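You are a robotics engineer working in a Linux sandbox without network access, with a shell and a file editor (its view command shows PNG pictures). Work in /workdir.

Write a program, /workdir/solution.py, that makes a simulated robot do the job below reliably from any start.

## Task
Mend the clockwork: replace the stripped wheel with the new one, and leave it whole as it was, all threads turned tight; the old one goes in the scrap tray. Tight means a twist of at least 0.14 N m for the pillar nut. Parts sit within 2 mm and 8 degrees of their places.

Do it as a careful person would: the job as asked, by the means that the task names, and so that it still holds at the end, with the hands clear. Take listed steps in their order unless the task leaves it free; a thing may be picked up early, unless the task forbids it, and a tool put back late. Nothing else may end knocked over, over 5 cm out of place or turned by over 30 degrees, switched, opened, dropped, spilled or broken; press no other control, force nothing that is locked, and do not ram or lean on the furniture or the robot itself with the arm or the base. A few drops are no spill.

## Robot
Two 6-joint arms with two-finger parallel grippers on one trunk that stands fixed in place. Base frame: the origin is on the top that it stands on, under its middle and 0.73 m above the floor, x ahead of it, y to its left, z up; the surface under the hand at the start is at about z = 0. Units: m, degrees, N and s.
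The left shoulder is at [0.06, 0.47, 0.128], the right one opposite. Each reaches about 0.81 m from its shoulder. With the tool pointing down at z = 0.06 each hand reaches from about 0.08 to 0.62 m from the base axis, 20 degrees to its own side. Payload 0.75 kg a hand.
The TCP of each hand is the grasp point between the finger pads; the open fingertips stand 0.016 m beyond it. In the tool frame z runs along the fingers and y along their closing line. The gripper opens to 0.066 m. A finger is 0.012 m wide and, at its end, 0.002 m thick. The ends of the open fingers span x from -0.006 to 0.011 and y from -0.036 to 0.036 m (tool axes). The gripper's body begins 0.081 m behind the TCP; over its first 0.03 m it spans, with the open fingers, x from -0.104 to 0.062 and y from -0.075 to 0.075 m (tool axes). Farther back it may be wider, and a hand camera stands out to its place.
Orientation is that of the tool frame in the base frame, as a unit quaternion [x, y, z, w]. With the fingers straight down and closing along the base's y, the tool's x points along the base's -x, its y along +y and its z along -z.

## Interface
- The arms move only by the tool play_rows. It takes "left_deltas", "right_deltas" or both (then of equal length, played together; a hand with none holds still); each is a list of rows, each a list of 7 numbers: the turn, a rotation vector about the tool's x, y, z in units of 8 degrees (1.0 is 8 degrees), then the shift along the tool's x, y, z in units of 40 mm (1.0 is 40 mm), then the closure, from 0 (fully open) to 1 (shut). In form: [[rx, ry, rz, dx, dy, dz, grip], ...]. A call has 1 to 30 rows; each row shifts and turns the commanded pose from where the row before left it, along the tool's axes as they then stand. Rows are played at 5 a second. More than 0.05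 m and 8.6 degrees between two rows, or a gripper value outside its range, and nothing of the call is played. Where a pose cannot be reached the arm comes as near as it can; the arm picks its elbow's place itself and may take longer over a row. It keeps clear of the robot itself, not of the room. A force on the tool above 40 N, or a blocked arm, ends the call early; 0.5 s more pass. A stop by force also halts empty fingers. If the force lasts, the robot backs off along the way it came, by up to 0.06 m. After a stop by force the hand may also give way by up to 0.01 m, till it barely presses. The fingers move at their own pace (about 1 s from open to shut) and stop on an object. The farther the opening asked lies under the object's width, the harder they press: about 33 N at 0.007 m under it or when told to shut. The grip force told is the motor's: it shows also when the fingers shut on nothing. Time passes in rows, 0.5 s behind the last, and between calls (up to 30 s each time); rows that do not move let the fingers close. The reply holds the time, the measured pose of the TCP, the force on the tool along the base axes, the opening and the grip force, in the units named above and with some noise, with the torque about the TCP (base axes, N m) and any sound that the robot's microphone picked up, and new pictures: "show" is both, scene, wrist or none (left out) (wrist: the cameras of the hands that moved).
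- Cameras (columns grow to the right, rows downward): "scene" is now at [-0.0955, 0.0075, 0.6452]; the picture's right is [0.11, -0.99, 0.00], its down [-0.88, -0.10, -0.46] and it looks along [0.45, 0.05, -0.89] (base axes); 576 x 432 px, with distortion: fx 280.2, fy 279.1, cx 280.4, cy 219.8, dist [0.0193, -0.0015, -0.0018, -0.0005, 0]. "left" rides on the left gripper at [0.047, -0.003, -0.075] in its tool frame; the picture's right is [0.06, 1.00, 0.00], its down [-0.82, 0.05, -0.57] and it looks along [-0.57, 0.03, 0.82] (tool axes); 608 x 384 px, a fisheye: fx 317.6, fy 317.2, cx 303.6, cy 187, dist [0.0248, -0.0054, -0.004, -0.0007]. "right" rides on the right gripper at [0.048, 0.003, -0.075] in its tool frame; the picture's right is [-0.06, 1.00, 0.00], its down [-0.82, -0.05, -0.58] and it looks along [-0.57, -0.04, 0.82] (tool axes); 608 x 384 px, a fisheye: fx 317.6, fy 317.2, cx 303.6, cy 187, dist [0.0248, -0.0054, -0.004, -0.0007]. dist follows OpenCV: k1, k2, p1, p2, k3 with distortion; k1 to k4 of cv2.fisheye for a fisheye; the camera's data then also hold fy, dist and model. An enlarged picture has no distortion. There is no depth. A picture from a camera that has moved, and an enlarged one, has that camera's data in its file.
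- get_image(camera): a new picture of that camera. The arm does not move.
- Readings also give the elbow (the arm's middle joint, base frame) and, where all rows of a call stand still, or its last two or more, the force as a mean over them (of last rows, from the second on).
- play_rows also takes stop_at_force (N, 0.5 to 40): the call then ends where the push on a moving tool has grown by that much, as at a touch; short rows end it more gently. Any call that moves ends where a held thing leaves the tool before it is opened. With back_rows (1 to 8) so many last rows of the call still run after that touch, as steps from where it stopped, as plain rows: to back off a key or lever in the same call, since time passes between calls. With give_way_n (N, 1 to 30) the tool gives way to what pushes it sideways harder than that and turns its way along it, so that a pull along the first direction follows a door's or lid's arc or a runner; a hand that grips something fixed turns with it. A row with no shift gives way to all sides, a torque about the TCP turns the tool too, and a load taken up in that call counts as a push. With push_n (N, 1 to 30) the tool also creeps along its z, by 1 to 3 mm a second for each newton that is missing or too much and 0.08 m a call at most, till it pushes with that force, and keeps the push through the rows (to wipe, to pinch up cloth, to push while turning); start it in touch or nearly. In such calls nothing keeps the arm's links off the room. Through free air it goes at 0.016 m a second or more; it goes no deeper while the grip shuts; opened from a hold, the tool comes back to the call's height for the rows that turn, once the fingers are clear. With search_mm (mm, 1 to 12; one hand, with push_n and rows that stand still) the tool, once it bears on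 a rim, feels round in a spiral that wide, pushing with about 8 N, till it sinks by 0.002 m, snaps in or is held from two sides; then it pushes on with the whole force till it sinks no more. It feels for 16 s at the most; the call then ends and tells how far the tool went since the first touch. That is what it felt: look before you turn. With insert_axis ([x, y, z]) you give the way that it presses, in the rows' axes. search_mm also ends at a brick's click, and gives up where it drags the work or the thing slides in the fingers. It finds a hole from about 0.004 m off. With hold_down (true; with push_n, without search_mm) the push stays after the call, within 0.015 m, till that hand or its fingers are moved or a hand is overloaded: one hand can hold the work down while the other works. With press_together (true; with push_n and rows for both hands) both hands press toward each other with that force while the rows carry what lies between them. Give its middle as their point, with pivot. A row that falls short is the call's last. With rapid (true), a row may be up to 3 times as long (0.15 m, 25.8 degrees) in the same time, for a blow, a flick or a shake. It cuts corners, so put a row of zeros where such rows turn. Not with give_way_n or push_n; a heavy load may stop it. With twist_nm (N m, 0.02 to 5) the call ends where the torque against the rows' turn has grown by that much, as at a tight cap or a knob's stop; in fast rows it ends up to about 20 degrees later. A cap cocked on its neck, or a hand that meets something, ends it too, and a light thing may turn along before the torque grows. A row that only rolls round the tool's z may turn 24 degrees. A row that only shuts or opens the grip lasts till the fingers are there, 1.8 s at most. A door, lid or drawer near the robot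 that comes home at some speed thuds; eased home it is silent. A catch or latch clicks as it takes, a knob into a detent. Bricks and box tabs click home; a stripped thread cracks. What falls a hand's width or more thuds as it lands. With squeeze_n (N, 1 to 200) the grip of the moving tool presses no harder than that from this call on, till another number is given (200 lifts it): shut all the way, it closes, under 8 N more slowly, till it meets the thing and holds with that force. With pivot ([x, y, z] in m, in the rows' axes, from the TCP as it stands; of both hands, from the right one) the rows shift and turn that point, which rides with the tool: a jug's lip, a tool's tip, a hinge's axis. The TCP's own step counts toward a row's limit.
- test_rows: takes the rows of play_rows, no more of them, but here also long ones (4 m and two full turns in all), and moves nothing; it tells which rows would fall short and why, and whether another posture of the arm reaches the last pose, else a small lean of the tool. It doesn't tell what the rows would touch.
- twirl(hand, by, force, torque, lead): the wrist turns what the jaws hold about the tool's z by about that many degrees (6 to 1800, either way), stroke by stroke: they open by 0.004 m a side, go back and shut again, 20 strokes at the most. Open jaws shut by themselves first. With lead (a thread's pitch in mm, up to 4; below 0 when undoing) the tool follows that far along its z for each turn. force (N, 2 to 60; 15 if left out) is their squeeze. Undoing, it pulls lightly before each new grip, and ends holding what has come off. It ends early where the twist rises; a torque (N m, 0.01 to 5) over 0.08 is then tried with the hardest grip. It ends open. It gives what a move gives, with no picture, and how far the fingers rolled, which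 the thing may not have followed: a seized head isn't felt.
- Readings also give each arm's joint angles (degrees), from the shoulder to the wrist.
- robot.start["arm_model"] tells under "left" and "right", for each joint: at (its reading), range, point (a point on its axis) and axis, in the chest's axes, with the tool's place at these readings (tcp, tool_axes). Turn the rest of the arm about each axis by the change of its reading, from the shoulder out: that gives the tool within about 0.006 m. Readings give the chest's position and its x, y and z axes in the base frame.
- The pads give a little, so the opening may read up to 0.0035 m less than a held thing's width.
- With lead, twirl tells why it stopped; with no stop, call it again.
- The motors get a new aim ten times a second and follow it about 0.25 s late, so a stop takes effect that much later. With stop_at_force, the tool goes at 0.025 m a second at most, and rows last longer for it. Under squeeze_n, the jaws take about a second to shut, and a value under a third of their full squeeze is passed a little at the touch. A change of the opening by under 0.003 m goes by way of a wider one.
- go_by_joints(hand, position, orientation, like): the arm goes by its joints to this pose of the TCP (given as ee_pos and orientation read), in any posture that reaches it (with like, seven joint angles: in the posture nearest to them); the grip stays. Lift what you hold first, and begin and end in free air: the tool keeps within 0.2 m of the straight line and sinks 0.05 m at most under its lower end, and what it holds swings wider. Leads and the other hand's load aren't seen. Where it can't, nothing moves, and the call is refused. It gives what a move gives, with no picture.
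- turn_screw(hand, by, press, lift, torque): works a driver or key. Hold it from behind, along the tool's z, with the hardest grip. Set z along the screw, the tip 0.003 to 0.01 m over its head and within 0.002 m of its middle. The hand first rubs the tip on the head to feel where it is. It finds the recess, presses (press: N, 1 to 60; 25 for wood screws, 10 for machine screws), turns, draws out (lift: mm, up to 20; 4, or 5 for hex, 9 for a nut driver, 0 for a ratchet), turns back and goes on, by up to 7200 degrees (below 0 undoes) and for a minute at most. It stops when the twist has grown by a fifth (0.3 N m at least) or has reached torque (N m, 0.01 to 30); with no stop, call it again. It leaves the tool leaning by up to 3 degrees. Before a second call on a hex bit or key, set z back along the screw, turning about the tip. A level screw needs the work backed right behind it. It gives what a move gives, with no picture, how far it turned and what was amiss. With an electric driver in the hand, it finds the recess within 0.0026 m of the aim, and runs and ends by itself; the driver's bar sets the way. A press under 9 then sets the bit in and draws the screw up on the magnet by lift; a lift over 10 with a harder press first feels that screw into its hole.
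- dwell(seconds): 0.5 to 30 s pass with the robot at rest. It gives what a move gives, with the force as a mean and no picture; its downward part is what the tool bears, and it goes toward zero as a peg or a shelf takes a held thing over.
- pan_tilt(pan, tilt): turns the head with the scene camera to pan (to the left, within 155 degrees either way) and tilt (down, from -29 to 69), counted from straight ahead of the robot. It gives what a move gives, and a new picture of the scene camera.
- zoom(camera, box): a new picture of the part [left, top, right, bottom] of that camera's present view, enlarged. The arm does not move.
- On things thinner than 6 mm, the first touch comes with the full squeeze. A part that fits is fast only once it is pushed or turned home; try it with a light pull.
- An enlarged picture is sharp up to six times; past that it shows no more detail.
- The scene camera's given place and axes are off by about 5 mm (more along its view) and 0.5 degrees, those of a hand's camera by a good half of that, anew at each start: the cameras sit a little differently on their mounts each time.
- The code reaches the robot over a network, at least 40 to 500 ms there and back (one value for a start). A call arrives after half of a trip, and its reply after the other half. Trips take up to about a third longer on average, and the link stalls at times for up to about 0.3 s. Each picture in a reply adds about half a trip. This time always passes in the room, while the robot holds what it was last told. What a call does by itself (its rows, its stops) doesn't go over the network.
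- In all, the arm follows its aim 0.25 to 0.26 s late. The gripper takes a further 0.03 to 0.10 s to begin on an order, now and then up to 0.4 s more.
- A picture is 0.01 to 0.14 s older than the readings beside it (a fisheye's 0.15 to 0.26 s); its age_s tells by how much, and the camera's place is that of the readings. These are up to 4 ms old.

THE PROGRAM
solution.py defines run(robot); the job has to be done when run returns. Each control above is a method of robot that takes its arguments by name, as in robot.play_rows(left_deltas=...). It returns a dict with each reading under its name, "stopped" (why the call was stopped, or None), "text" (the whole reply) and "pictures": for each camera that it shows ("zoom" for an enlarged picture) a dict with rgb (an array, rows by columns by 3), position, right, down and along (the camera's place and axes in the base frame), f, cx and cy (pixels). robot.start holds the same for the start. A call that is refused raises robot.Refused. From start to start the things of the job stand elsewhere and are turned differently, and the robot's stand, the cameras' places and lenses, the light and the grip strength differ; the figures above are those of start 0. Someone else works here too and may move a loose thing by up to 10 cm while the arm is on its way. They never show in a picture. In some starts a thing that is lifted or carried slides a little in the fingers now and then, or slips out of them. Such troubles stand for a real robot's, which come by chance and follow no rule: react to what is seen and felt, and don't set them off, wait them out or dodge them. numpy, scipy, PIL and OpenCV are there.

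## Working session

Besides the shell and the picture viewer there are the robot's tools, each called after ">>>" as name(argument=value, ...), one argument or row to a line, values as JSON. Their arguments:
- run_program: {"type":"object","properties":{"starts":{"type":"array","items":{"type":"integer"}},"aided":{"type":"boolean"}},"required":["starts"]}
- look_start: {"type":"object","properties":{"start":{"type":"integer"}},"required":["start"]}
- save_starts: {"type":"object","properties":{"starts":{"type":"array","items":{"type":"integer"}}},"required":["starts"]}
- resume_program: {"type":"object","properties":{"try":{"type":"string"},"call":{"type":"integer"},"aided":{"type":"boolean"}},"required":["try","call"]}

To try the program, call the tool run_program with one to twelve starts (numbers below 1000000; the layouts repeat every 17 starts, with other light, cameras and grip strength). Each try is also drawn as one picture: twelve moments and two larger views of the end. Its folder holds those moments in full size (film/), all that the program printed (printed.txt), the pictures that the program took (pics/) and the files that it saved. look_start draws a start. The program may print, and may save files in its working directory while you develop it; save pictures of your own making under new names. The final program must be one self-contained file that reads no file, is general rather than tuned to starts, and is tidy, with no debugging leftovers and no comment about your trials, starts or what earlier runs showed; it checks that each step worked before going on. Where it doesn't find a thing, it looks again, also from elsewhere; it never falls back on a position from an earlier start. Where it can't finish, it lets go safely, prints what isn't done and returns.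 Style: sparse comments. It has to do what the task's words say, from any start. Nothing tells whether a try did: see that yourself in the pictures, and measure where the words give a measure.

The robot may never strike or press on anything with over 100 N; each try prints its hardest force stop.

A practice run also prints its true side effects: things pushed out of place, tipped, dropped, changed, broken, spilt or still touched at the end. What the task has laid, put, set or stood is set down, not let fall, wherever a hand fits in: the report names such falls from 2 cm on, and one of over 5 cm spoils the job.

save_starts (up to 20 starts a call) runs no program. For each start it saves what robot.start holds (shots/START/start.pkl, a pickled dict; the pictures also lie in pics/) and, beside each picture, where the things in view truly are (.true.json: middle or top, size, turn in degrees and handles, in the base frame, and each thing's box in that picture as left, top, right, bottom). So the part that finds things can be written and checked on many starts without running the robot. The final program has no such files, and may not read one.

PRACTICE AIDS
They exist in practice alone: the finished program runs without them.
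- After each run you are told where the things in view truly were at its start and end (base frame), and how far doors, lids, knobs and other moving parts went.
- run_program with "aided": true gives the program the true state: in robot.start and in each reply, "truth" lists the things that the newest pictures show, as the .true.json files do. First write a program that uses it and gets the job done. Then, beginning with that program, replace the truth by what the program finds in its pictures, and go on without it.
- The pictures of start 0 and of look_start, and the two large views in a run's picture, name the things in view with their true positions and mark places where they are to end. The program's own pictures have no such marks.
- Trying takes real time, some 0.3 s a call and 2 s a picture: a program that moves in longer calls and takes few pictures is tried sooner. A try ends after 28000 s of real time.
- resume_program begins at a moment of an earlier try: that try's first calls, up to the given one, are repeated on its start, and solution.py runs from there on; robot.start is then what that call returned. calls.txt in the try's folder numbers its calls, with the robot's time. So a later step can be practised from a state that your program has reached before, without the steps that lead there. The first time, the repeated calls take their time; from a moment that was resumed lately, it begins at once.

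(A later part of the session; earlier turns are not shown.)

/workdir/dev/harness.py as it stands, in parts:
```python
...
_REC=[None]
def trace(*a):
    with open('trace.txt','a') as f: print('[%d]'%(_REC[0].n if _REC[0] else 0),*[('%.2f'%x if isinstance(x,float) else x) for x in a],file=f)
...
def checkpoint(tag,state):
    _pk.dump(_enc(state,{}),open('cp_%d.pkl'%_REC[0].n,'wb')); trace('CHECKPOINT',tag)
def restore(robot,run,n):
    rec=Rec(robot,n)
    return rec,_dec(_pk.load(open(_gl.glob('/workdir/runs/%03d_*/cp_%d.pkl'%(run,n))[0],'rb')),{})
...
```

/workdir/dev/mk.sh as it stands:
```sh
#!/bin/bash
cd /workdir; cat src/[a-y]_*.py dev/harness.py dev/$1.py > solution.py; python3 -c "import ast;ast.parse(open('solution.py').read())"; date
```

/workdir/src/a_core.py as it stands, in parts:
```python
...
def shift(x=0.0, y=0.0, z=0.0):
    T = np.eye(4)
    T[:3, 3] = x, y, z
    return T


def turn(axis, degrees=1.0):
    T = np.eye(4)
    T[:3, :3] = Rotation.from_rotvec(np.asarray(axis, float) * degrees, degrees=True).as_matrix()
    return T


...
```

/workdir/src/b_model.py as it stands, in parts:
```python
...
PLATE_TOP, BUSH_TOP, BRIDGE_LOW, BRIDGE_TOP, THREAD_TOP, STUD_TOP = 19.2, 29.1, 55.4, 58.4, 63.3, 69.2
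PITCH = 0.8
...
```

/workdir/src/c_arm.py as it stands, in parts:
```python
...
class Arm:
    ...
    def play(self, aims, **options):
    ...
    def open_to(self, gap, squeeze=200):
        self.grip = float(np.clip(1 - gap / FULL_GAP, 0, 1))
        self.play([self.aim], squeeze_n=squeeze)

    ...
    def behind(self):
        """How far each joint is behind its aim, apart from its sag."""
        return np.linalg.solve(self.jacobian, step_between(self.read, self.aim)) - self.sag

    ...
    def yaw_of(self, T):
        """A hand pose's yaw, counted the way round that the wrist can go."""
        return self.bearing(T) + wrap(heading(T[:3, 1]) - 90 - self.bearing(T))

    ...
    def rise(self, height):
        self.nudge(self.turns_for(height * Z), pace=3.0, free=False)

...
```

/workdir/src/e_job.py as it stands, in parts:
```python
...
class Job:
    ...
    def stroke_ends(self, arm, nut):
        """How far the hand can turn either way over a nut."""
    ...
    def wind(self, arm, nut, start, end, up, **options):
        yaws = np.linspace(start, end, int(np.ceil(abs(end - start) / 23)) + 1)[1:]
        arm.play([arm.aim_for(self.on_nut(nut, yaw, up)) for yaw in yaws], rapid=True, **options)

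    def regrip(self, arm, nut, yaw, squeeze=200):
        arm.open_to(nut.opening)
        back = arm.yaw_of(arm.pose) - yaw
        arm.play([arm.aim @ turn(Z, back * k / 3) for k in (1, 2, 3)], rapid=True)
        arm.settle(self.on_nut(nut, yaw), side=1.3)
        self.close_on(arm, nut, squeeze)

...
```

```bash
cd /workdir && head -c 29000 src/e_job.py
```

```text
# ---------------------------------------------------------------- things and parts

class Thing:
    """Something that lies on the bench, on another thing, or in a hand."""

    def __init__(self, name, shapes, on, local=None):
        self.name, self.shapes, self.on, self.local = name, shapes, on, local

    @property
    def pose(self):
        return self.on.pose @ self.local

    def put(self, on, pose):
        self.on, self.local = on, inv(on.pose) @ pose


class Nut(Thing):
    hold, width, opening = np.array([0, 0, 2.5]), 18.5, 36.0
    facing, period, grip_pace, leans, twists = 90, 15, 15, [0], [0]
    entry, guides = STUD_TOP - THREAD_TOP, [(0, 0, 0)]

    def __init__(self, name, frame, at):
        self.home = shift(*at, BRIDGE_TOP)
        super().__init__(name, NUT, frame, self.home)

    def lying(self):
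        return [np.eye(4)]


class Bridge(Thing):
    hold, width, opening = np.array([4.5, -21, -1.0]), 24.0, 40.0
    facing, period, grip_pace, leans, twists = 90, 360, 360, [0], [0]
    entry, guides = STUD_TOP - BRIDGE_LOW, lifted(PILLARS, 0)

    def __init__(self, frame):
        self.home = shift(z=BRIDGE_LOW)
        super().__init__("bridge", BRIDGE, frame, self.home)

    def lying(self):
        return spun(np.eye(4), range(0, 360, 5))


class Arbor(Thing):
    width, opening = 3.4, 20.0
    grip_pace, leans, twists = 6, [0, 12, -12, 25, -25], [0, -8, 8, -16, 16]
    entry, guides = BUSH_TOP - PLATE_TOP, [(0, 0, 0)]

    def __init__(self, name, shapes, frame, bush, hold, period, topple):
        self.home = shift(*BUSHES[bush], PLATE_TOP)
        super().__init__(name, shapes, frame, self.home)
        self.hold, self.period, self.topple = hold * Z, period, topple

    @property
    def facing(self):
        return 132 if self.period == 360 else 90

    def lying(self):
        fallen = [turn(Z, way) @ turn(Y, self.topple) @ turn(Z, -way) for way in range(0, 360, 20)]
        return [pose for T in [np.eye(4), *fallen] for pose in spun(T, range(0, self.period, 9))]


# ---------------------------------------------------------------- the job

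TRAVEL_HEIGHT = 88.0
PARKED = {"left": hand_down(130, 290, 320, -70), "right": hand_down(130, -290, 320, 70)}


class Job:
    def __init__(self, robot):
        self.robot = robot
        self.bench = Bench(robot)
        self.right, self.left = Arm(robot, "right"), Arm(robot, "left")
        self.frame = frame = Thing("frame", FRAME, self.bench)
        self.block, self.tray = Thing("block", BLOCK, self.bench), Thing("scrap tray", TRAY, self.bench)
        self.nuts = [Nut("near nut", frame, PILLARS[0]), Nut("far nut", frame, PILLARS[1])]
        self.bridge = Bridge(frame)
        self.old = Arbor("stripped wheel", THIRD_WHEEL, frame, 0, 24, 90, 38)
        self.new = Arbor("new wheel", THIRD_WHEEL, frame, 0, 24, 90, 38)
        self.fourth = Arbor("fourth wheel", FOURTH_WHEEL, frame, 1, 24, 120, 47)
        self.escape = Arbor("escape wheel", ESCAPE_WHEEL, frame, 2, 26, 72, 58)
        self.anchor = Arbor("anchor", ANCHOR, frame, 3, 27, 360, 65)
        self.new.on, self.new.local = self.bench, None
        self.parts = [*self.nuts, self.bridge, self.old, self.new, self.fourth, self.escape, self.anchor]

    def shapes_of(self, thing, without=None):
        return thing.shapes + [shape for part in self.parts if part.on is thing and part is not without
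                               for shape in placed(part.shapes, part.local)]

    # Finding things with the head camera

    def find_oblong(self, thing, size, red=False):
        for rough in self.bench.oblongs(size, red)[:3]:
            picture = self.bench.view(rough[:2, 3], 100, 135)
            poses = spun(rough, [half + a for half in (0, 180) for a in range(-9, 10, 3)])
            fit = picture.locate(self.shapes_of(thing), poses, (8, 8, 8, 0.5, 0.5, 3), 24, 5)
            trace("oblong", thing.name, fit.score, fit.pose[:3, 3], heading(fit.pose[:3, 0]), tilt_of(fit.pose))
            if fit.score > 0.36:
                if thing is self.frame:
                    self.bench.trim = inv(picture.read) @ upright(fit.pose) @ inv(fit.pose) @ picture.camera
                return thing.put(self.bench, upright(fit.pose))
        raise Trouble(f"the {thing.name} is not in sight")

    def find_part(self, part):
        others = [p.pose[:2, 3] for p in self.parts if p is not part and p.local is not None]
        for at in self.bench.small_things()[:8]:
            if min(norm(at - other) for other in others) < 25:
                continue
            picture = self.bench.view(at, 55, 75)
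            poses = [shift(*at - carry(T, part.hold)[:2]) @ T for T in part.lying()]
            fit = picture.locate(part.shapes, poses, (4, 4, 1, 4, 4, 8), 18, 8)
            trace("part", part.name, at, fit.score, fit.pose[:3, 3], heading(fit.pose[:3, 0]), tilt_of(fit.pose))
            if fit.score > 0.4:
                return part.put(self.bench, fit.pose)
        raise Trouble(f"the {part.name} is not in sight")

    def survey(self):
        """Chart the table and find whatever has no known place."""
        for pan, tilt in ((0, 66), (-25, 62), (25, 62)):
            self.bench.turn_head(pan, tilt)
            self.bench.chart()
            try:
                if self.frame.local is None:
                    self.find_oblong(self.frame, (80, 182))
                    self.bench.chart()
                if self.block.local is None:
                    self.find_oblong(self.block, (96, 148))
                if self.tray.local is None:
                    self.find_oblong(self.tray, (83, 103), red=True)
                for part in self.parts:
                    if part.local is None:
                        self.find_part(part)
                return
            except Trouble as trouble:
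                missing = trouble
        raise missing

    # Moving about

    def unfold(self):
        arms = [self.right, self.left]
        for arm in arms:
            x, y, z = arm.read[:3, 3]
            up = max(0, 330 - z) if arm.stretch(arm.read) < 420 else 0
            arm.glide(shift(-5, 0, up) @ arm.read, shift(min(-30, 235 - x), 0, up) @ arm.read)
        for arm in sorted(arms, key=lambda arm: -arm.stretch(arm.read)):
            arm.go_by_joints(PARKED[arm.side])
            if not arm.find_mount():
                raise Trouble(f"the {arm.side} camera does not show its fingers")

    def raised(self, arm, hand):
        lowest = carry(hand, PINCH)[2]
        if arm.part:
            lowest = min(lowest, carry(hand @ arm.part.local, arm.part.guides)[:, 2].min())
        return shift(z=max(0, TRAVEL_HEIGHT - lowest)) @ hand

    def route(self, arm, goal):
        """Up, across by the way that leaves enough room, and down."""
        start, end = self.raised(arm, arm.pose), self.raised(arm, goal)
        enough = min(self.bench.clearance(start), self.bench.clearance(end), 20) - 3
        side = np.sign(arm.shoulder[1])
        vias = [shift(x - T[0, 3], y * side - T[1, 3]) @ T
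                for x in (140, 190, 240) for y in (0, 100, 170, 240) for T in (start, end)]
        vias.sort(key=lambda T: norm((T - start)[:3, 3]) + norm((T - end)[:3, 3]))
        ways = [[end]] + [[via, end] for via in vias]
        way = max(ways, key=lambda way: min(enough, *map(self.bench.clearance, arm.path(start, way))))
        return [start, *way, goal]

    def travel(self, arm, goal):
        arm.glide(*self.route(arm, goal))

    def park(self, arm):
        if norm((arm.pose - PARKED[arm.side])[:3, 3]) > 40:
            self.travel(arm, PARKED[arm.side])

    def easiest(self, arm, hands):
        """The number of the first hand pose that has room and is in reach."""
        order = sorted(range(len(hands)), key=lambda k: -min(self.bench.clearance(hands[k]), 22))
        for k in order[:40]:
            if arm.can_reach(*self.route(arm, hands[k])):
                trace("easiest", k, hands[k][:3, 3], arm.yaw_of(hands[k]), 180 - tilt_of(hands[k]), self.bench.clearance(hands[k]))
                return k
        raise Trouble(f"the {arm.side} hand cannot get there")

    # Looking with a hand camera

    def look(self, arm, view=HAND_VIEW):
        """A picture with the held part measured and then blanked out."""
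        picture = arm.look(view)
        if arm.part:
            self.see_held(arm, picture)
            picture.cover_shapes(arm.part.shapes, inv(arm.mount) @ arm.part.local)
        return picture

    def see_held(self, arm, picture):
        part = arm.part
        if arm.gap < 0.5 * part.width:
            raise Trouble(f"the {part.name} has left the fingers")
        back = inv(arm.mount)
        fit = picture.fit(part.shapes, back @ part.local, (0.8, 0.3, 0.4, 0.3, 0.7, 3), 8, axes=back[:3, :3])
        fit.pose = arm.mount @ fit.pose
        slid = [pose for tip in range(-12, 13, 4) for down in (0, 3, 6) for pose in
                spun(shift(*PINCH + down * Z) @ turn(Y, tip) @ shift(*-PINCH) @ part.local, part.twists)]
        other = picture.locate(part.shapes, slid, (2, 0.5, 1.5, 0.5, 2.5, 4), 4, 6, camera=arm.mount)
        trace("held", part.name, fit.score, step_between(part.local, fit.pose), other.score, step_between(part.local, other.pose), arm.gap)
        part.local = other.pose if other.score > 1.15 * fit.score + 0.02 else fit.pose

    def fix(self, arm, without=None):
        """Correct the hand's pose from a picture of the frame."""
        picture = self.look(arm, HAND_VIEW if arm.fixed else WIDE_VIEW)
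        shapes, T = self.shapes_of(self.frame, without), inv(picture.camera) @ self.frame.pose
        fit = picture.find(shapes, [T], (3, 0.5), 20, 2)
        if fit.score < 0.45 or not arm.fixed:
            poses = [T @ shift(z=z) @ turn(Z, a) for z in (-8, 0, 8) for a in range(-8, 9, 2)]
            rough = picture.find(shapes, poses, (10, 4), 90, 5, 3)
            fit = max(fit, picture.fit(shapes, rough.pose, (10, 4), 6), key=lambda f: f.score)
        pose = self.frame.pose @ inv(arm.mount @ fit.pose)
        trace("fix", fit.score, step_between(arm.pose, pose))
        if fit.score < 0.33:
            raise Trouble("the hand camera does not show the frame")
        arm.correct(pose)
        picture.camera = arm.pose @ arm.mount
        return picture

    def see(self, thing, picture, poses, spread, reach):
        fit = picture.locate(thing.shapes, poses, spread, reach, 5)
        trace("see", thing.name, fit.score, step_between(thing.pose, fit.pose), fit.pose[:3, 3], tilt_of(fit.pose), heading(fit.pose[:3, 0]))
        if fit.score < 0.33:
            raise Missing(thing)
        thing.put(thing.on, fit.pose)

    def see_standing(self, part, picture):
        """Measure how an arbor leans and is turned in its hole."""
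        leans = [np.eye(4)] + [turn((x, y, 0), 7) for x, y in ring(1, 6)]
        poses = [pose for lean in leans for pose in
                 spun(upright(part.pose, part.pose[2, 3]) @ lean, range(-40, 41, 8))]
        self.see(part, picture, poses, (0.6, 0.6, 0.6, 5, 5, 6), 1.5)

    def sight(self, arm, thing, first=False):
        """Bring the hand and the thing that it works at into one picture."""
        if thing is self.frame:
            return self.fix(arm)
        picture = self.look(arm, WIDE_VIEW if first else HAND_VIEW)
        covered = picture.covered.copy()
        for part in self.parts:
            if part.on is thing:
                picture.cover_shapes(part.shapes, inv(picture.camera) @ part.pose)
        if first:
            self.see(thing, picture, spun(thing.pose, (0, -3, 3)), (4, 4, 2, 0.6, 0.6, 2), 16)
        else:
            self.see(thing, picture, [thing.pose], (1.5, 1.5, 0.8, 0.3, 0.3, 0.6), 3)
        picture.covered = covered
        return picture

    # Taking and placing

    def close_on(self, arm, part, squeeze=200):
        pose = part.pose
        arm.open_to(0, squeeze)
        trace("closed", part.name, arm.gap)
        if abs(arm.gap - part.width) > 2.5:
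            arm.open_to(part.opening)
            raise Trouble(f"the fingers missed the {part.name}")
        return pose

    def grasp(self, arm, part):
        local = inv(arm.pose) @ self.close_on(arm, part)
        square = swing(local[:3, 2], local[:3, 2] * (1, 0, 1)) @ local
        square[:3, 3] += carry(local, part.hold) * (1, 0, 1) - carry(square, part.hold)
        arm.part, part.on, part.local = part, arm, square

    def release(self, arm, on, pose):
        part = arm.part
        arm.relax()
        arm.open_to(part.opening)
        arm.part = None
        part.put(on, pose)

    def grip_for(self, arm, part):
        """The hand pose for taking a part: square to it and toward the arm's usual yaw, if there is room."""
        usual = 90 if arm is self.right else -90
        options = []
        for yaw in range(0, 360, part.grip_pace):
            for lean in part.leans:
                hand = part.pose @ pinch_at(part.hold, part.facing + yaw, lean)
                askew = abs(wrap(heading(hand[:3, 1]) - 90 - usual))
                cost = abs(lean - 1) / 6 + (180 - tilt_of(hand)) / 10 + askew / 60
                cost += min(abs(wrap(yaw, part.period)), part.period / 8) / 6
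                if abs(hand[2, 1]) < 0.2:
                    options.append((cost, hand))
        hands = [hand for _, hand in sorted(options, key=lambda o: o[0])]
        return hands[self.easiest(arm, hands)]

    def reach_for(self, arm, part):
        """Bring the open fingers round a part."""
        if not arm.fixed:
            self.meet_frame(arm)
        landmark = part if part.on is self.bench else part.on
        grip = inv(part.pose) @ self.grip_for(arm, part)

        def goal(above):
            return shift(z=above) @ part.pose @ grip

        arm.open_to(max(part.opening, 34))
        self.travel(arm, goal(48 if isinstance(part, Arbor) else 36))
        self.sight(arm, landmark, first=True)
        arm.settle(goal(24 if isinstance(part, Arbor) else 14), side=2, height=2)
        picture = self.sight(arm, landmark)
        if isinstance(part, Arbor) and landmark is not part:
            hand = goal(0)
            self.see_standing(part, picture)
            grip = inv(part.pose) @ shift(*carry(part.pose, part.hold) - carry(hand, PINCH)) @ hand
        arm.open_to(part.opening)
        if part is self.bridge and part.on is self.bench:
            arm.settle(goal(7), side=1.0, height=1.5, tilt=0.5)
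            arm.lower(goal(0))
            arm.relax()
        else:
            arm.settle(goal(0), side=0.9)

    def take(self, arm, part):
        self.reach_for(arm, part)
        self.grasp(arm, part)
        arm.rise(16)
        arm.rise(20)
        self.look(arm)

    def insert(self, arm, thing, seat):
        """Lower the held part into its seat on a thing, and keep hold of it."""
        part = arm.part

        def goal(above=0.0, beside=0.0):
            return shift(z=above) @ thing.pose @ seat @ inv(part.local) @ shift(beside)

        self.travel(arm, goal(max(35, TRAVEL_HEIGHT - 8 - seat[2, 3]) if thing is self.frame else 55))
        self.sight(arm, thing, first=True)
        arm.settle(goal(part.entry + 9), carry(part.local, part.guides), side=1.5, height=1.5)
        for beside in (0, 0, 0.8, -0.8, 0, 1.6, -1.6):
            self.sight(arm, thing)
            guides = carry(part.local, part.guides)
            arm.settle(goal(part.entry + 3, beside), guides, side=0.6, height=0.6)
            left_over = arm.lower(goal(0, beside), guides.mean(0))
            trace("inserted", part.name, left_over); tr(part.name.split()[-1])
            if abs(left_over) < 2.2:
                return
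            arm.rise(max(0, part.entry + 4 - left_over))
        raise Trouble(f"the {part.name} does not go into its place")

    def set_down(self, arm, pose, on):
        part = arm.part
        goal = pose @ inv(part.local)
        arm.settle(shift(z=7) @ goal, side=3, height=1.5)
        arm.lower(goal, beyond=8)
        trace("set down", part.name, part.pose[:3, 3])
        self.release(arm, on, part.pose)
        arm.rise(25)

    def lay_aside(self, arm):
        part = arm.part
        middle, radius = (np.array([-5, -35, 0]), 62) if part is self.bridge else (np.zeros(3), 42)
        taken = [(carry(p.pose, p.hold), 60 if p is self.bridge else 20) for p in self.parts if p.on is self.bench]
        spots = self.bench.free_spots(radius, taken)
        spots = spots[np.abs(np.linalg.norm(spots - arm.shoulder[:2], axis=1) - 370) < 150]
        spots = spots[np.argsort(np.linalg.norm(spots - carry(self.frame.pose, (40, -130, 0))[:2], axis=1))]
        poses = [shift(*at - middle[:2]) for at in spots[:400]]
        pose = poses[self.easiest(arm, [pose @ inv(part.local) for pose in poses])]
        self.travel(arm, shift(z=30) @ pose @ inv(part.local))
        self.look(arm)
        self.set_down(arm, pose, self.bench)

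    def stand_in_block(self, arm):
        part = arm.part
        used = [p.local[:2, 3] for p in self.parts if p.on is self.block]
        holes = [carry(self.block.pose, (*at, BLOCK_TOP - HOLE_DEPTH)) for at in BLOCK_HOLES
                 if all(norm(at - other) > 10 for other in used)]
        holes.sort(key=lambda at: -at[1] + 200 * (norm((at - self.new.pose[:3, 3])[:2]) < 70))
        poses = [shift(*at) @ turn(Z, a) for a in (0, -25, 25, -50) for at in holes]
        seat = inv(self.block.pose) @ poses[self.easiest(arm, [pose @ inv(part.local) for pose in poses])]
        self.insert(arm, self.block, upright(seat, seat[2, 3]))
        self.release(arm, self.block, self.block.pose @ upright(seat, seat[2, 3]))
        arm.rise(25)

    # Nuts

    def on_nut(self, nut, yaw, up=0.0):
        return pinch_at(carry(nut.pose, nut.hold) + up * Z, yaw)

    def stroke_ends(self, arm, nut):
        """How far the hand can turn either way over a nut."""
        ends = []
        for step in (-4, 4):
            yaw = 90
            while (abs(yaw + step - arm.bearing(nut.pose)) < 165
                   and self.bench.clearance(self.on_nut(nut, yaw + step)) > 10):
                yaw += step
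            while abs(yaw - 90) > 20 and not arm.can_reach(self.on_nut(nut, yaw)):
                yaw -= 4 * step
            ends.append(yaw)
        trace("stroke ends", ends)
        return ends

    def wind(self, arm, nut, start, end, up, **options):
        yaws = np.linspace(start, end, int(np.ceil(abs(end - start) / 23)) + 1)[1:]
        arm.play([arm.aim_for(self.on_nut(nut, yaw, up)) for yaw in yaws], rapid=True, **options)

    def regrip(self, arm, nut, yaw, squeeze=200):
        arm.open_to(nut.opening)
        back = arm.yaw_of(arm.pose) - yaw
        arm.play([arm.aim @ turn(Z, back * k / 3) for k in (1, 2, 3)], rapid=True)
        arm.settle(self.on_nut(nut, yaw), side=1.3)
        self.close_on(arm, nut, squeeze)

    def unscrew(self, nut):
        arm = self.right
        self.reach_for(arm, nut)
        low, high = self.stroke_ends(arm, nut)
        to_go = 1.1 * 360 * (THREAD_TOP - nut.local[2, 3]) / PITCH
        while to_go > 0:
            end = high if to_go > 90 - low else 90
            self.regrip(arm, nut, low)
            self.wind(arm, nut, low, end, 0.5)
            to_go = max(to_go - (end - low), 1) if end == high else 0
            nut.local = shift(*nut.home[:2, 3], min(THREAD_TOP, nut.local[2, 3] + (end - low) / 360 * PITCH))
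            trace("wound", to_go, arm.miss(self.on_nut(nut, end)), arm.gap, arm.reply["right_ft_force"], arm.reply["right_wrist_torque"]); tr("nut")
        self.grasp(arm, nut)
        arm.rise(18)
        self.look(arm)

    # The steps

    def take_off_nut(self, nut):
        self.unscrew(nut)
        self.lay_aside(self.right)

    def take_off_bridge(self):
        self.take(self.right, self.bridge)
        self.lay_aside(self.right)

    def take_out(self, part):
        self.take(self.right, part)
        self.stand_in_block(self.right)

    def meet_frame(self, arm):
        yaw, lean = (90, 0) if arm is self.right else (-90, 12)
        self.travel(arm, self.frame.pose @ turn(Z, yaw) @ hand_down(-45, 0, 135, 0, lean))
        self.fix(arm)

    def scrap(self, part):
        arm = self.left
        self.park(self.right)
        self.take(arm, part)
        poses = [hand_down(0, 0, 0, yaw, lean) @ part.local for lean in (0, -12, 12) for yaw in (-90, -60, -30, 0, -130)]
        for pose in poses:
            pose[:3, 3] = carry(self.tray.pose, TRAY_FLOOR * Z)
        place = inv(self.tray.pose) @ poses[self.easiest(arm, [pose @ inv(part.local) for pose in poses])]
        self.travel(arm, shift(z=70) @ self.tray.pose @ place @ inv(part.local))
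        self.sight(arm, self.tray, first=True)
        self.set_down(arm, self.tray.pose @ place, self.tray)
        self.park(arm)

    def put_back(self, part):
        arm = self.right
        self.take(arm, part)
        seat = part.home
        if part.period < 360:
            seat = seat @ turn(Z, 180 - heading(inv(part.local)[:3, 1]))
        if isinstance(part, Nut):
            seat = shift(z=THREAD_TOP - BRIDGE_TOP) @ seat
        self.insert(arm, self.frame, seat)
        self.release(arm, self.frame, self.frame.pose @ seat)
        if not isinstance(part, Nut):
            arm.rise(22)
            arm.open_to(44)
            picture = self.fix(arm, without=part)
            fit = picture.locate(part.shapes, spun(part.pose, range(-20, 21, 5)), (1.5, 1.5, 2, 2, 2, 5), 3)
            trace("check", part.name, fit.score, step_between(part.pose, fit.pose))
```

```bash
cd /workdir && ls runs | tail -20; ls runs/018_start0 | head -30; tail -30 runs/018_start0/trace.txt | cut -c1-200; cat dev/e11.py dev/tru.py dev/crop.py dev/views.py dev/hv.py dev/vis.py
```

```text
015_start26
015_start27
015_start28
015_start29
015_start31
015_start32
015_start33
016_start19
016_start23
016_start24
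016_start28
016_start29
016_start31
016_start32
016_start33
017_start0
017_start23
017_start28
017_start31
018_start0
calls.txt
cp_575.pkl
cp_612.pkl
cp_654.pkl
film
film.png
log.pkl
pics
printed.txt
solution.py
trace.txt
[633]    settle [ 0.17 -0.79 -0.86 -0.29 -0.23 -0.09] 0.81 [-0.15 -0.13 -0.13  0.03 -0.87  0.79]
[634]    settle [-0.49 -0.18 -0.7  -0.21  0.02  0.23] 0.52 [-0.15 -0.07 -0.13  0.08 -0.81  0.71]
[635]    lower [-0.61  0.68 -7.31  0.03  0.09  0.22] 2.50 2.29 [0.6, 0.0, 3.0]
[636]    lower [-0.15  1.47 -5.6   0.03 -0.07  0.21] 2.50 1.70 [1.3, -0.1, 6.0]
[637]    lower [-0.14  1.36 -5.6   0.03 -0.07  0.21] 2.50 0.00 [0.0, -1.5, 5.8]
[638]    lower [-0.15  0.88 -5.41 -0.21  0.01  0.2 ] 3.50 0.19 [0.3, 3.4, 10.8]
[638] inserted near nut 5.41
[638]    TRUE pillar nut [144. -39.  73.] [69. 78.] -169.00 2
[638]    TRUE pillar nut [ 213. -191.    5.] [0. 9.] -159.00 0
[640] held near nut 0.42 [ 0.03 -0.02 -0.18  0.02 -0.22 -0.22] 0.43 [ 0.14 -0.05 -0.54  0.12 -0.49 -0.27] 18.40
[640] fix 0.60 [-0.06  0.02 -0.4   0.05 -0.08  0.03]
[640]    settle [ 0.23  3.63  2.73  0.    0.1  -0.05] 3.64 [-0.15 -0.08 -0.12  0.08 -0.86  0.71]
[641]    settle [ 0.8   1.09  1.76 -0.49 -0.06  0.04] 1.35 [-0.15 -0.08 -0.21  0.05 -0.83  0.71]
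[642]    settle [ 0.48  0.91  1.62 -0.41  0.03  0.12] 1.03 [-0.15 -0.08 -0.28  0.03 -0.8   0.68]
[643]    settle [ 0.12  1.47  1.01 -0.24  0.19  0.05] 1.47 [-0.15 -0.08 -0.36  0.07 -0.8   0.64]
[644]    settle [-0.08  0.32 -0.2  -0.4   0.19 -0.03] 0.33 [-0.15 -0.08 -0.34  0.08 -0.84  0.65]
[645]    lower [-0.26  0.33 -6.2  -0.32  0.11 -0.04] 2.50 2.90 [-0.2, 0.1, 2.8]
[646]    lower [-0.11 -0.41 -3.69 -0.4   0.02  0.03] 2.50 2.51 [0.4, 0.4, 2.9]
[647]    lower [-0.11 -0.72 -2.59 -0.4   0.02 -0.06] 2.50 1.10 [-0.1, 1.4, 2.5]
[648]    lower [-0.4  -0.53 -0.58 -0.4   0.02 -0.07] 2.50 2.01 [0.6, 2.1, 2.0]
[649]    lower [-0.41 -0.72  0.31 -0.65  0.09 -0.09] 2.50 0.89 [-0.1, 2.9, 5.2]
[650]    lower [-0.41 -0.82  0.31 -0.65  0.09 -0.09] 2.50 0.00 [0.8, 1.4, 5.2]
[651]    lower [-0.41 -0.82  0.31 -0.65  0.09 -0.09] 3.50 0.00 [0.2, -2.2, 6.5]
[652]    lower [-0.52 -0.81  0.31 -0.64  0.1  -0.09] 4.50 -0.00 [0.6, 2.8, 8.3]
[652] inserted near nut -0.31
[652]    TRUE pillar nut [145. -37.  68.] [63. 72.] -167.00 0
[652]    TRUE pillar nut [ 213. -191.    5.] [0. 9.] -159.00 0
[654]    TRUE pillar nut [145. -37.  68.] [63. 72.] -167.00 0
[654]    TRUE pillar nut [ 213. -191.    5.] [0. 9.] -159.00 0
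[654] CHECKPOINT 2
def run(robot):
    robot,j=restore(robot,17,529)
    j.bench.room=distance_from(~(j.bench.bare&j.bench.top))
    j.anchor.local=j.anchor.local
    for k,p in enumerate((j.anchor,j.bridge,j.nuts[0])):
        trace('=== STEP',10+k)
        j.put_back(p); tr(p.name.split()[-1]); checkpoint(k,j)
import sys
from rd import *
last=None
for e in load(sys.argv[1],False):
    if int(sys.argv[3])<=e['n']<=int(sys.argv[4]):
        cur=[(np.round(np.array(t['centre'])*1e3).astype(int).tolist(),t['yaw'],t['tilt']) for t in e['reply'].get('truth') or [] if sys.argv[2] in t['name'] and 'centre' in t]
        if cur and cur!=last: print(e['n'],*cur,e['reply'].get('right_finger_gap'),end=' | '); last=cur
print()
import sys
from vis import *
# crop.py run cols scale x0,y0,x1,y1 n...
L=load(sys.argv[1],False); cols=int(sys.argv[2]); sc=float(sys.argv[3]); x0,y0,x1,y1=map(int,sys.argv[4].split(',')); want=sys.argv[5:]
ims=[]
for e in L:
    if str(e['n']) in want:
        for p in e['reply']['pictures'].values():
            im=(255*(dec(p)['rgb']/255)**.7).astype('uint8')[y0:y1,x0:x1].copy(); cv2.putText(im,'%d'%(e['n']),(4,16),0,.5,(255,0,255),1); ims.append(im)
sheet(ims,'../pics/a.png',cols,sc)
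from ba import *
for _f in sorted(glob.glob('/workdir/src/[b-y]_*.py')): exec(open(_f).read())
trace=print
def getpic(e):
    tag,pose,mount,gap=e['note'][:4]
    pic=Picture(dec(e['reply']['pictures']['zoom']))
    finger = np.array([(9, 0, 16), (-1.3, 0, 16), (9, 1.5, 16), (-12.5, 0, -50), (19, 13, -25),(0, 40, -50), (19, 35, -40)]) + Y * gap / 2
    for side in (1, -1): pic.cover(carry(inv(mount), finger * (1, side, 1)))
    pic.camera=pose@mount; pic.mount=mount; pic.n=e['n']; pic.gap=gap; pic.truth=e['reply'].get('truth')
    return pic
def pics(run,*want):
    return [getpic(e) for e in load(run,False) if isinstance(e['note'],tuple) and (e['note'][0] in want or e['n'] in want)]
import sys
from views import *
# hv.py run n... : held overlays, using the in-hand pose noted with the NEXT look
L=[e for e in load(sys.argv[1],False) if isinstance(e['note'],tuple)]
SH={'anchor':ANCHOR,'bridge':BRIDGE,'near nut':NUT,'far nut':NUT,'new wheel':THIRD_WHEEL,'stripped wheel':THIRD_WHEEL,'fourth wheel':FOURTH_WHEEL,'escape wheel':ESCAPE_WHEEL}
ims=[]
for e,nx in zip(L,L[1:]+L[-1:]):
    if str(e['n']) in sys.argv[2:]:
        p=getpic(e); n=nx['note'] if nx['note'][4] else e['note']
        ims.append(draw(p,[(SH[n[4]],inv(p.mount)@n[5])],2)[400:960,360:860])
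sheet(ims,'../pics/a.png',4,.75)
import sys; sys.path.insert(0,'/workdir/src')
from rd import *
from a_core import *
from sheet import sheet
def undist(p,f=330,size=(700,520)):
    K=np.array([[p['f'],0,p['cx']],[0,p['fy'],p['cy']],[0,0,1]]); N=np.array([[f,0,size[0]/2],[0,f,size[1]/2],[0,0,1]])
    m1,m2=cv2.fisheye.initUndistortRectifyMap(K,np.array(p['dist']),np.eye(3),N,size,cv2.CV_32FC1)
    return {**p,'rgb':cv2.remap(p['rgb'],m1,m2,cv2.INTER_CUBIC),'f':f,'cx':size[0]/2,'cy':size[1]/2}
def toolpose(r,h):
    T=shift(*np.array(r[h+'_ee_pos'])*1e3); T[:3,:3]=Rotation.from_quat(r[h+'_orientation']).as_matrix(); return T
def draw(pic,items,scale=1,gamma=.7,im=None):
    if im is None:
        im=(255*(pic.rgb/255)**gamma).clip(0,255).astype('uint8')
        im=cv2.resize(im,None,fx=scale,fy=scale,interpolation=cv2.INTER_CUBIC)
    for it in items:
        shapes,T=it[:2]
        rows,px,n=pic.outline(shapes,T)
        if not len(rows): continue
        o,s=pic.steps_near(px,n,rows[:,9],3); m=(s*np.exp(-.5*(o/1.2)**2)).max(1)
        for (u,v),k in zip((px+.5)*scale-.5,m):
            cv2.circle(im,(int(u*16),int(v*16)),12,(it[2] if len(it)>2 else (0,255,0)) if k>.25 else (255,0,0),-1,cv2.LINE_AA,4)
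    return im
def ortho(pic,T,z,xr,yr,s=8,grid=10,gamma=.7):
    # picture up = +x, right = -y
    xs=xr[1]-np.arange(int((xr[1]-xr[0])*s))/s; ys=yr[1]-np.arange(int((yr[1]-yr[0])*s))/s
    Yg,Xg=np.meshgrid(ys,xs); P=np.dstack([Xg,Yg,np.full_like(Xg,z)])
    im=(255*(pic.colours(pic.project(carry(T,P)))/255).clip(0,1)**gamma).astype('uint8')
    if grid:
        for x in np.arange(np.ceil(xr[0]/grid)*grid,xr[1],grid):
            cv2.putText(im,'%g'%x,(0,int((xr[1]-x)*s)+4),0,.4,(0,255,255),1)
            for y in np.arange(np.ceil(yr[0]/grid)*grid,yr[1],grid):
                cv2.drawMarker(im,(int(round((yr[1]-y)*s)),int(round((xr[1]-x)*s))),(0,255,255),0,5)
        for y in np.arange(np.ceil(yr[0]/grid)*grid,yr[1],grid): cv2.putText(im,'%g'%y,(int((yr[1]-y)*s)-10,10),0,.4,(0,255,255),1)
    return im
```

View /workdir/start0/pics/000_scene.png

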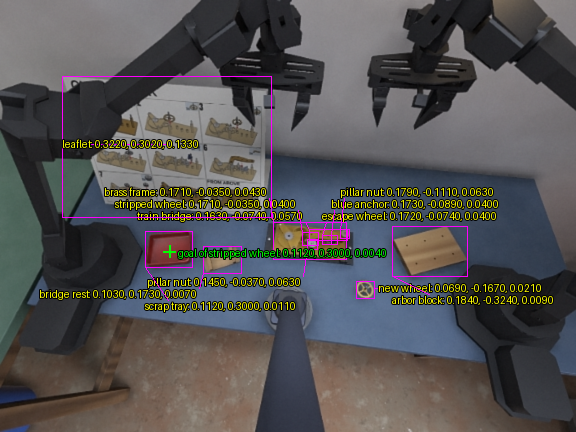

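```bash
cd /workdir && ls pics | head -50; ls runs/002_*/pics | head -20; grep -h "wound" runs/017_start0/trace.txt | cut -c1-200 | head -30; grep -h "stroke ends" runs/017_*/trace.txt; cat dev/rd.py; sed -n 1,12p runs/017_start0/calls.txt | cut -c1-200; tail -3 runs/018_start0/calls.txt | cut -c1-200
```

```text
a.png
all.png
b.png
000_left.json
000_left.png
000_right.json
000_right.png
000_scene.json
000_scene.png
001_zoom.json
001_zoom.png
002_zoom.json
002_zoom.png
003_zoom.json
003_zoom.png
004_zoom.json
004_zoom.png
005_zoom.json
005_zoom.png
006_zoom.json
006_zoom.png
007_zoom.json
007_zoom.png
[34] wound 2097.50 [-0.35 -0.37  0.83  0.15 -0.09  0.55] 18.80 [1.8, 4.8, 4.1] [-0.22, -0.01, -0.14]
[40] wound 1769.50 [-0.01  0.05 -0.75  0.19  0.07  0.61] 17.70 [1.8, 4.5, 2.1] [-0.07, 0.17, -0.18]
[45] wound 1441.50 [ 0.24  0.2   0.31  0.3  -0.13  0.62] 17.70 [0.8, 5.8, 2.7] [-0.25, 0.09, -0.16]
[49] wound 1113.50 [0.31 0.59 0.92 0.35 0.02 0.47] 17.70 [1.9, 5.7, 2.1] [-0.22, 0.09, -0.17]
[54] wound 785.50 [-0.11  0.25 -1.08  0.1   0.02  0.63] 18.40 [-0.2, 0.5, 0.9] [0.07, -0.08, -0.07]
[59] wound 457.50 [-1.04 -0.78  0.23  0.04  0.12  0.72] 18.80 [2.6, 6.5, 0.2] [-0.11, 0.03, -0.14]
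[64] wound 129.50 [-0.21 -0.4   0.49  0.35  0.02  0.63] 17.70 [2.4, 6.2, -1.4] [-0.08, 0.11, -0.11]
[69] wound 0 [-0.26  0.57 -1.98 -0.48  0.3   0.85] 17.70 [0.7, 0.9, 0.1] [0.12, 0.01, -0.14]
[108] wound 2097.50 [ 0.12 -0.44  0.63  0.09 -0.04  0.9 ] 18.60 [0.6, 6.5, 1.0] [-0.21, 0.02, -0.14]
[113] wound 1769.50 [-0.19 -0.48 -0.76 -0.06  0.01  0.8 ] 18.60 [0.9, 5.8, 0.4] [0.0, -0.2, -0.09]
[118] wound 1441.50 [ 0.42  0.06 -0.16  0.42 -0.11  0.66] 17.70 [0.2, 5.5, 1.8] [-0.18, 0.06, -0.16]
[123] wound 1113.50 [ 1.25  0.94 -0.72  0.42 -0.1   0.15] 17.50 [-1.1, 3.9, 1.7] [-0.13, -0.11, -0.07]
[128] wound 785.50 [-0.01 -0.66 -0.11  0.04  0.07  0.66] 17.70 [0.4, 6.8, 1.3] [-0.02, -0.17, -0.09]
[134] wound 457.50 [-0.7  -1.53  0.11 -0.21  0.05  0.65] 18.40 [0.6, 7.8, 2.1] [-0.19, -0.07, -0.11]
[140] wound 129.50 [ 0.07 -0.74 -0.21  0.04  0.07  0.67] 18.80 [1.2, 6.1, 2.1] [-0.21, 0.03, -0.1]
[145] wound 0 [-0.92  0.24 -5.19 -1.05  0.13  1.01] 18.20 [-2.4, -6.2, -0.7] [0.17, 0.03, -0.11]
[26] stroke ends [-94, 234]
[102] stroke ends [-86, 242]
[27] stroke ends [-82, 242]
[110] stroke ends [-78, 158]
[32] stroke ends [-86, 238]
[110] stroke ends [-82, 242]
[32] stroke ends [-94, 230]
import pickle,cv2,glob,numpy as np
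np.set_printoptions(precision=3,suppress=True,linewidth=200)
def folder(run):
    run=str(run).split(':'); return sorted(glob.glob(f'/workdir/runs/{int(run[0]):03d}_start'+(run[1] if len(run)>1 else '*')))[0]
def load(run,pics=True):
    out=[]
    with open(folder(run)+'/log.pkl','rb') as f:
        while True:
            try: e=pickle.load(f)
            except Exception: break
            if pics:
                for p in e['reply']['pictures'].values(): dec(p)
            out.append(e)
    return out
def dec(p):
    if p['rgb'].ndim<3: p['rgb']=np.ascontiguousarray(cv2.imdecode(p['rgb'],1)[...,::-1])
    return p
1 1.2 s pan_tilt
2 1.4 s zoom
3 1.7 s zoom
4 3.0 s zoom
5 3.3 s zoom
6 3.6 s zoom
7 4.0 s zoom
8 7.1 s zoom
9 12.8 s play_rows
10 14.8 s play_rows
11 16.7 s go_by_joints
12 16.8 s zoom
652 946.0 s play_rows
653 947.1 s play_rows
654 948.6 s play_rows
```

```bash
cd /workdir && cat > dev/e12.py <<'EOF'
def show(tag,arm):
    r=arm.reply
    trace(tag,'yaw',arm.yaw_of(arm.pose),'lag',arm.behind[5]+arm.sag[5],'gap',arm.gap,r['right_ft_force'],r['right_wrist_torque'],'t',r['time'],[(t['foot_top_z'][0],t['yaw'],t['tilt']) for t in _REC[0].truth if t['name'] in('pillar nut','brass frame') and 'centre' in t])
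def run(robot):
    robot,j=restore(robot,18,654)
    arm,nut=j.right,j.nuts[0]
    low,high=j.stroke_ends(arm,nut)
    for k in range(10):
        j.regrip(arm,nut,high,12)
        show('gripped',arm)
        try:
            j.wind(arm,nut,high,low,-1.0,twist_nm=0.15)
        except Trouble as t:
            trace('STOP',t); show('stopped',arm)
            arm.play([arm.aim]); show('still',arm)
            if k>=5: break
        show('wound %d'%k,arm)
        nut.local=shift(*nut.home[:2,3],max(BRIDGE_TOP,nut.local[2,3]-(high-low)/360*PITCH))
    nut.local=nut.home
    j.regrip(arm,nut,110)
    checkpoint('down',j)
    show('gripped',arm)
    for k in range(36):
        arm.play([arm.aim@turn(Z,0.5 if k<24 else 2)]); show('step',arm)
    arm.open_to(36); show('open',arm)
    arm.rise(20)
EOF
dev/mk.sh e12
```

```text
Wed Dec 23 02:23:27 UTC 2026
```

>>> resume_program(
  try="018_start0",
  call=654,
  aided=true,
)

```text
start 0: the program ran to its end; ended at 1104 s after 93 calls; force stops 0; side effects: none; picture: runs/019_start0/film.png
truly, at the start (base frame, m): new wheel middle [0.069, -0.167, 0.021], turned 124.0 degrees; fourth wheel middle [0.18, -0.056, 0.04], turned -90.0 degrees; escape wheel middle [0.172, -0.074, 0.04], turned -90.0 degrees; blue anchor middle [0.173, -0.089, 0.04], turned -90.0 degrees; train bridge middle [0.163, -0.074, 0.057], turned -90.0 degrees; pillar nut middle [0.145, -0.037, 0.063], turned -90.0 degrees; pillar nut middle [0.179, -0.111, 0.063], turned -90.0 degrees; stripped wheel middle [0.171, -0.035, 0.04], turned -90.0 degrees; scrap tray top [0.112, 0.3, 0.004], turned -78.0 degrees; brass frame middle [0.171, -0.035, 0.043], turned -90.0 degrees; leaflet middle [0.322, 0.302, 0.133], turned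 -88.0 degrees; arbor block middle [0.184, -0.324, 0.009], turned -68.0 degrees; bridge rest middle [0.103, 0.173, 0.007], turned -64.0 degrees; scrap tray middle [0.112, 0.3, 0.011], turned -78.0 degrees
truly, at the end (base frame, m): new wheel middle [0.171, -0.035, 0.04], turned 91.0 degrees; fourth wheel middle [0.18, -0.056, 0.04], turned -90.0 degrees; escape wheel middle [0.171, -0.074, 0.04], turned -91.0 degrees; blue anchor middle [0.172, -0.089, 0.04], turned -81.0 degrees; train bridge middle [0.163, -0.074, 0.057], turned -89.0 degrees; pillar nut middle [0.145, -0.037, 0.063], turned -105.0 degrees; pillar nut middle [0.213, -0.191, 0.005], turned -159.0 degrees; stripped wheel middle [0.112, 0.299, 0.025], turned -89.0 degrees; scrap tray top [0.112, 0.3, 0.004], turned -78.0 degrees; brass frame middle [0.171, -0.035, 0.043], turned -90.0 degrees; bridge rest middle [0.103, 0.173, 0.007], turned -64.0 degrees; leaflet middle [0.322, 0.302, 0.133], turned -88.0 degrees; arbor block middle [0.185, -0.326, 0.009], turned -69.0 degrees; scrap tray middle [0.112, 0.3, 0.011], turned -78.0 degrees
```

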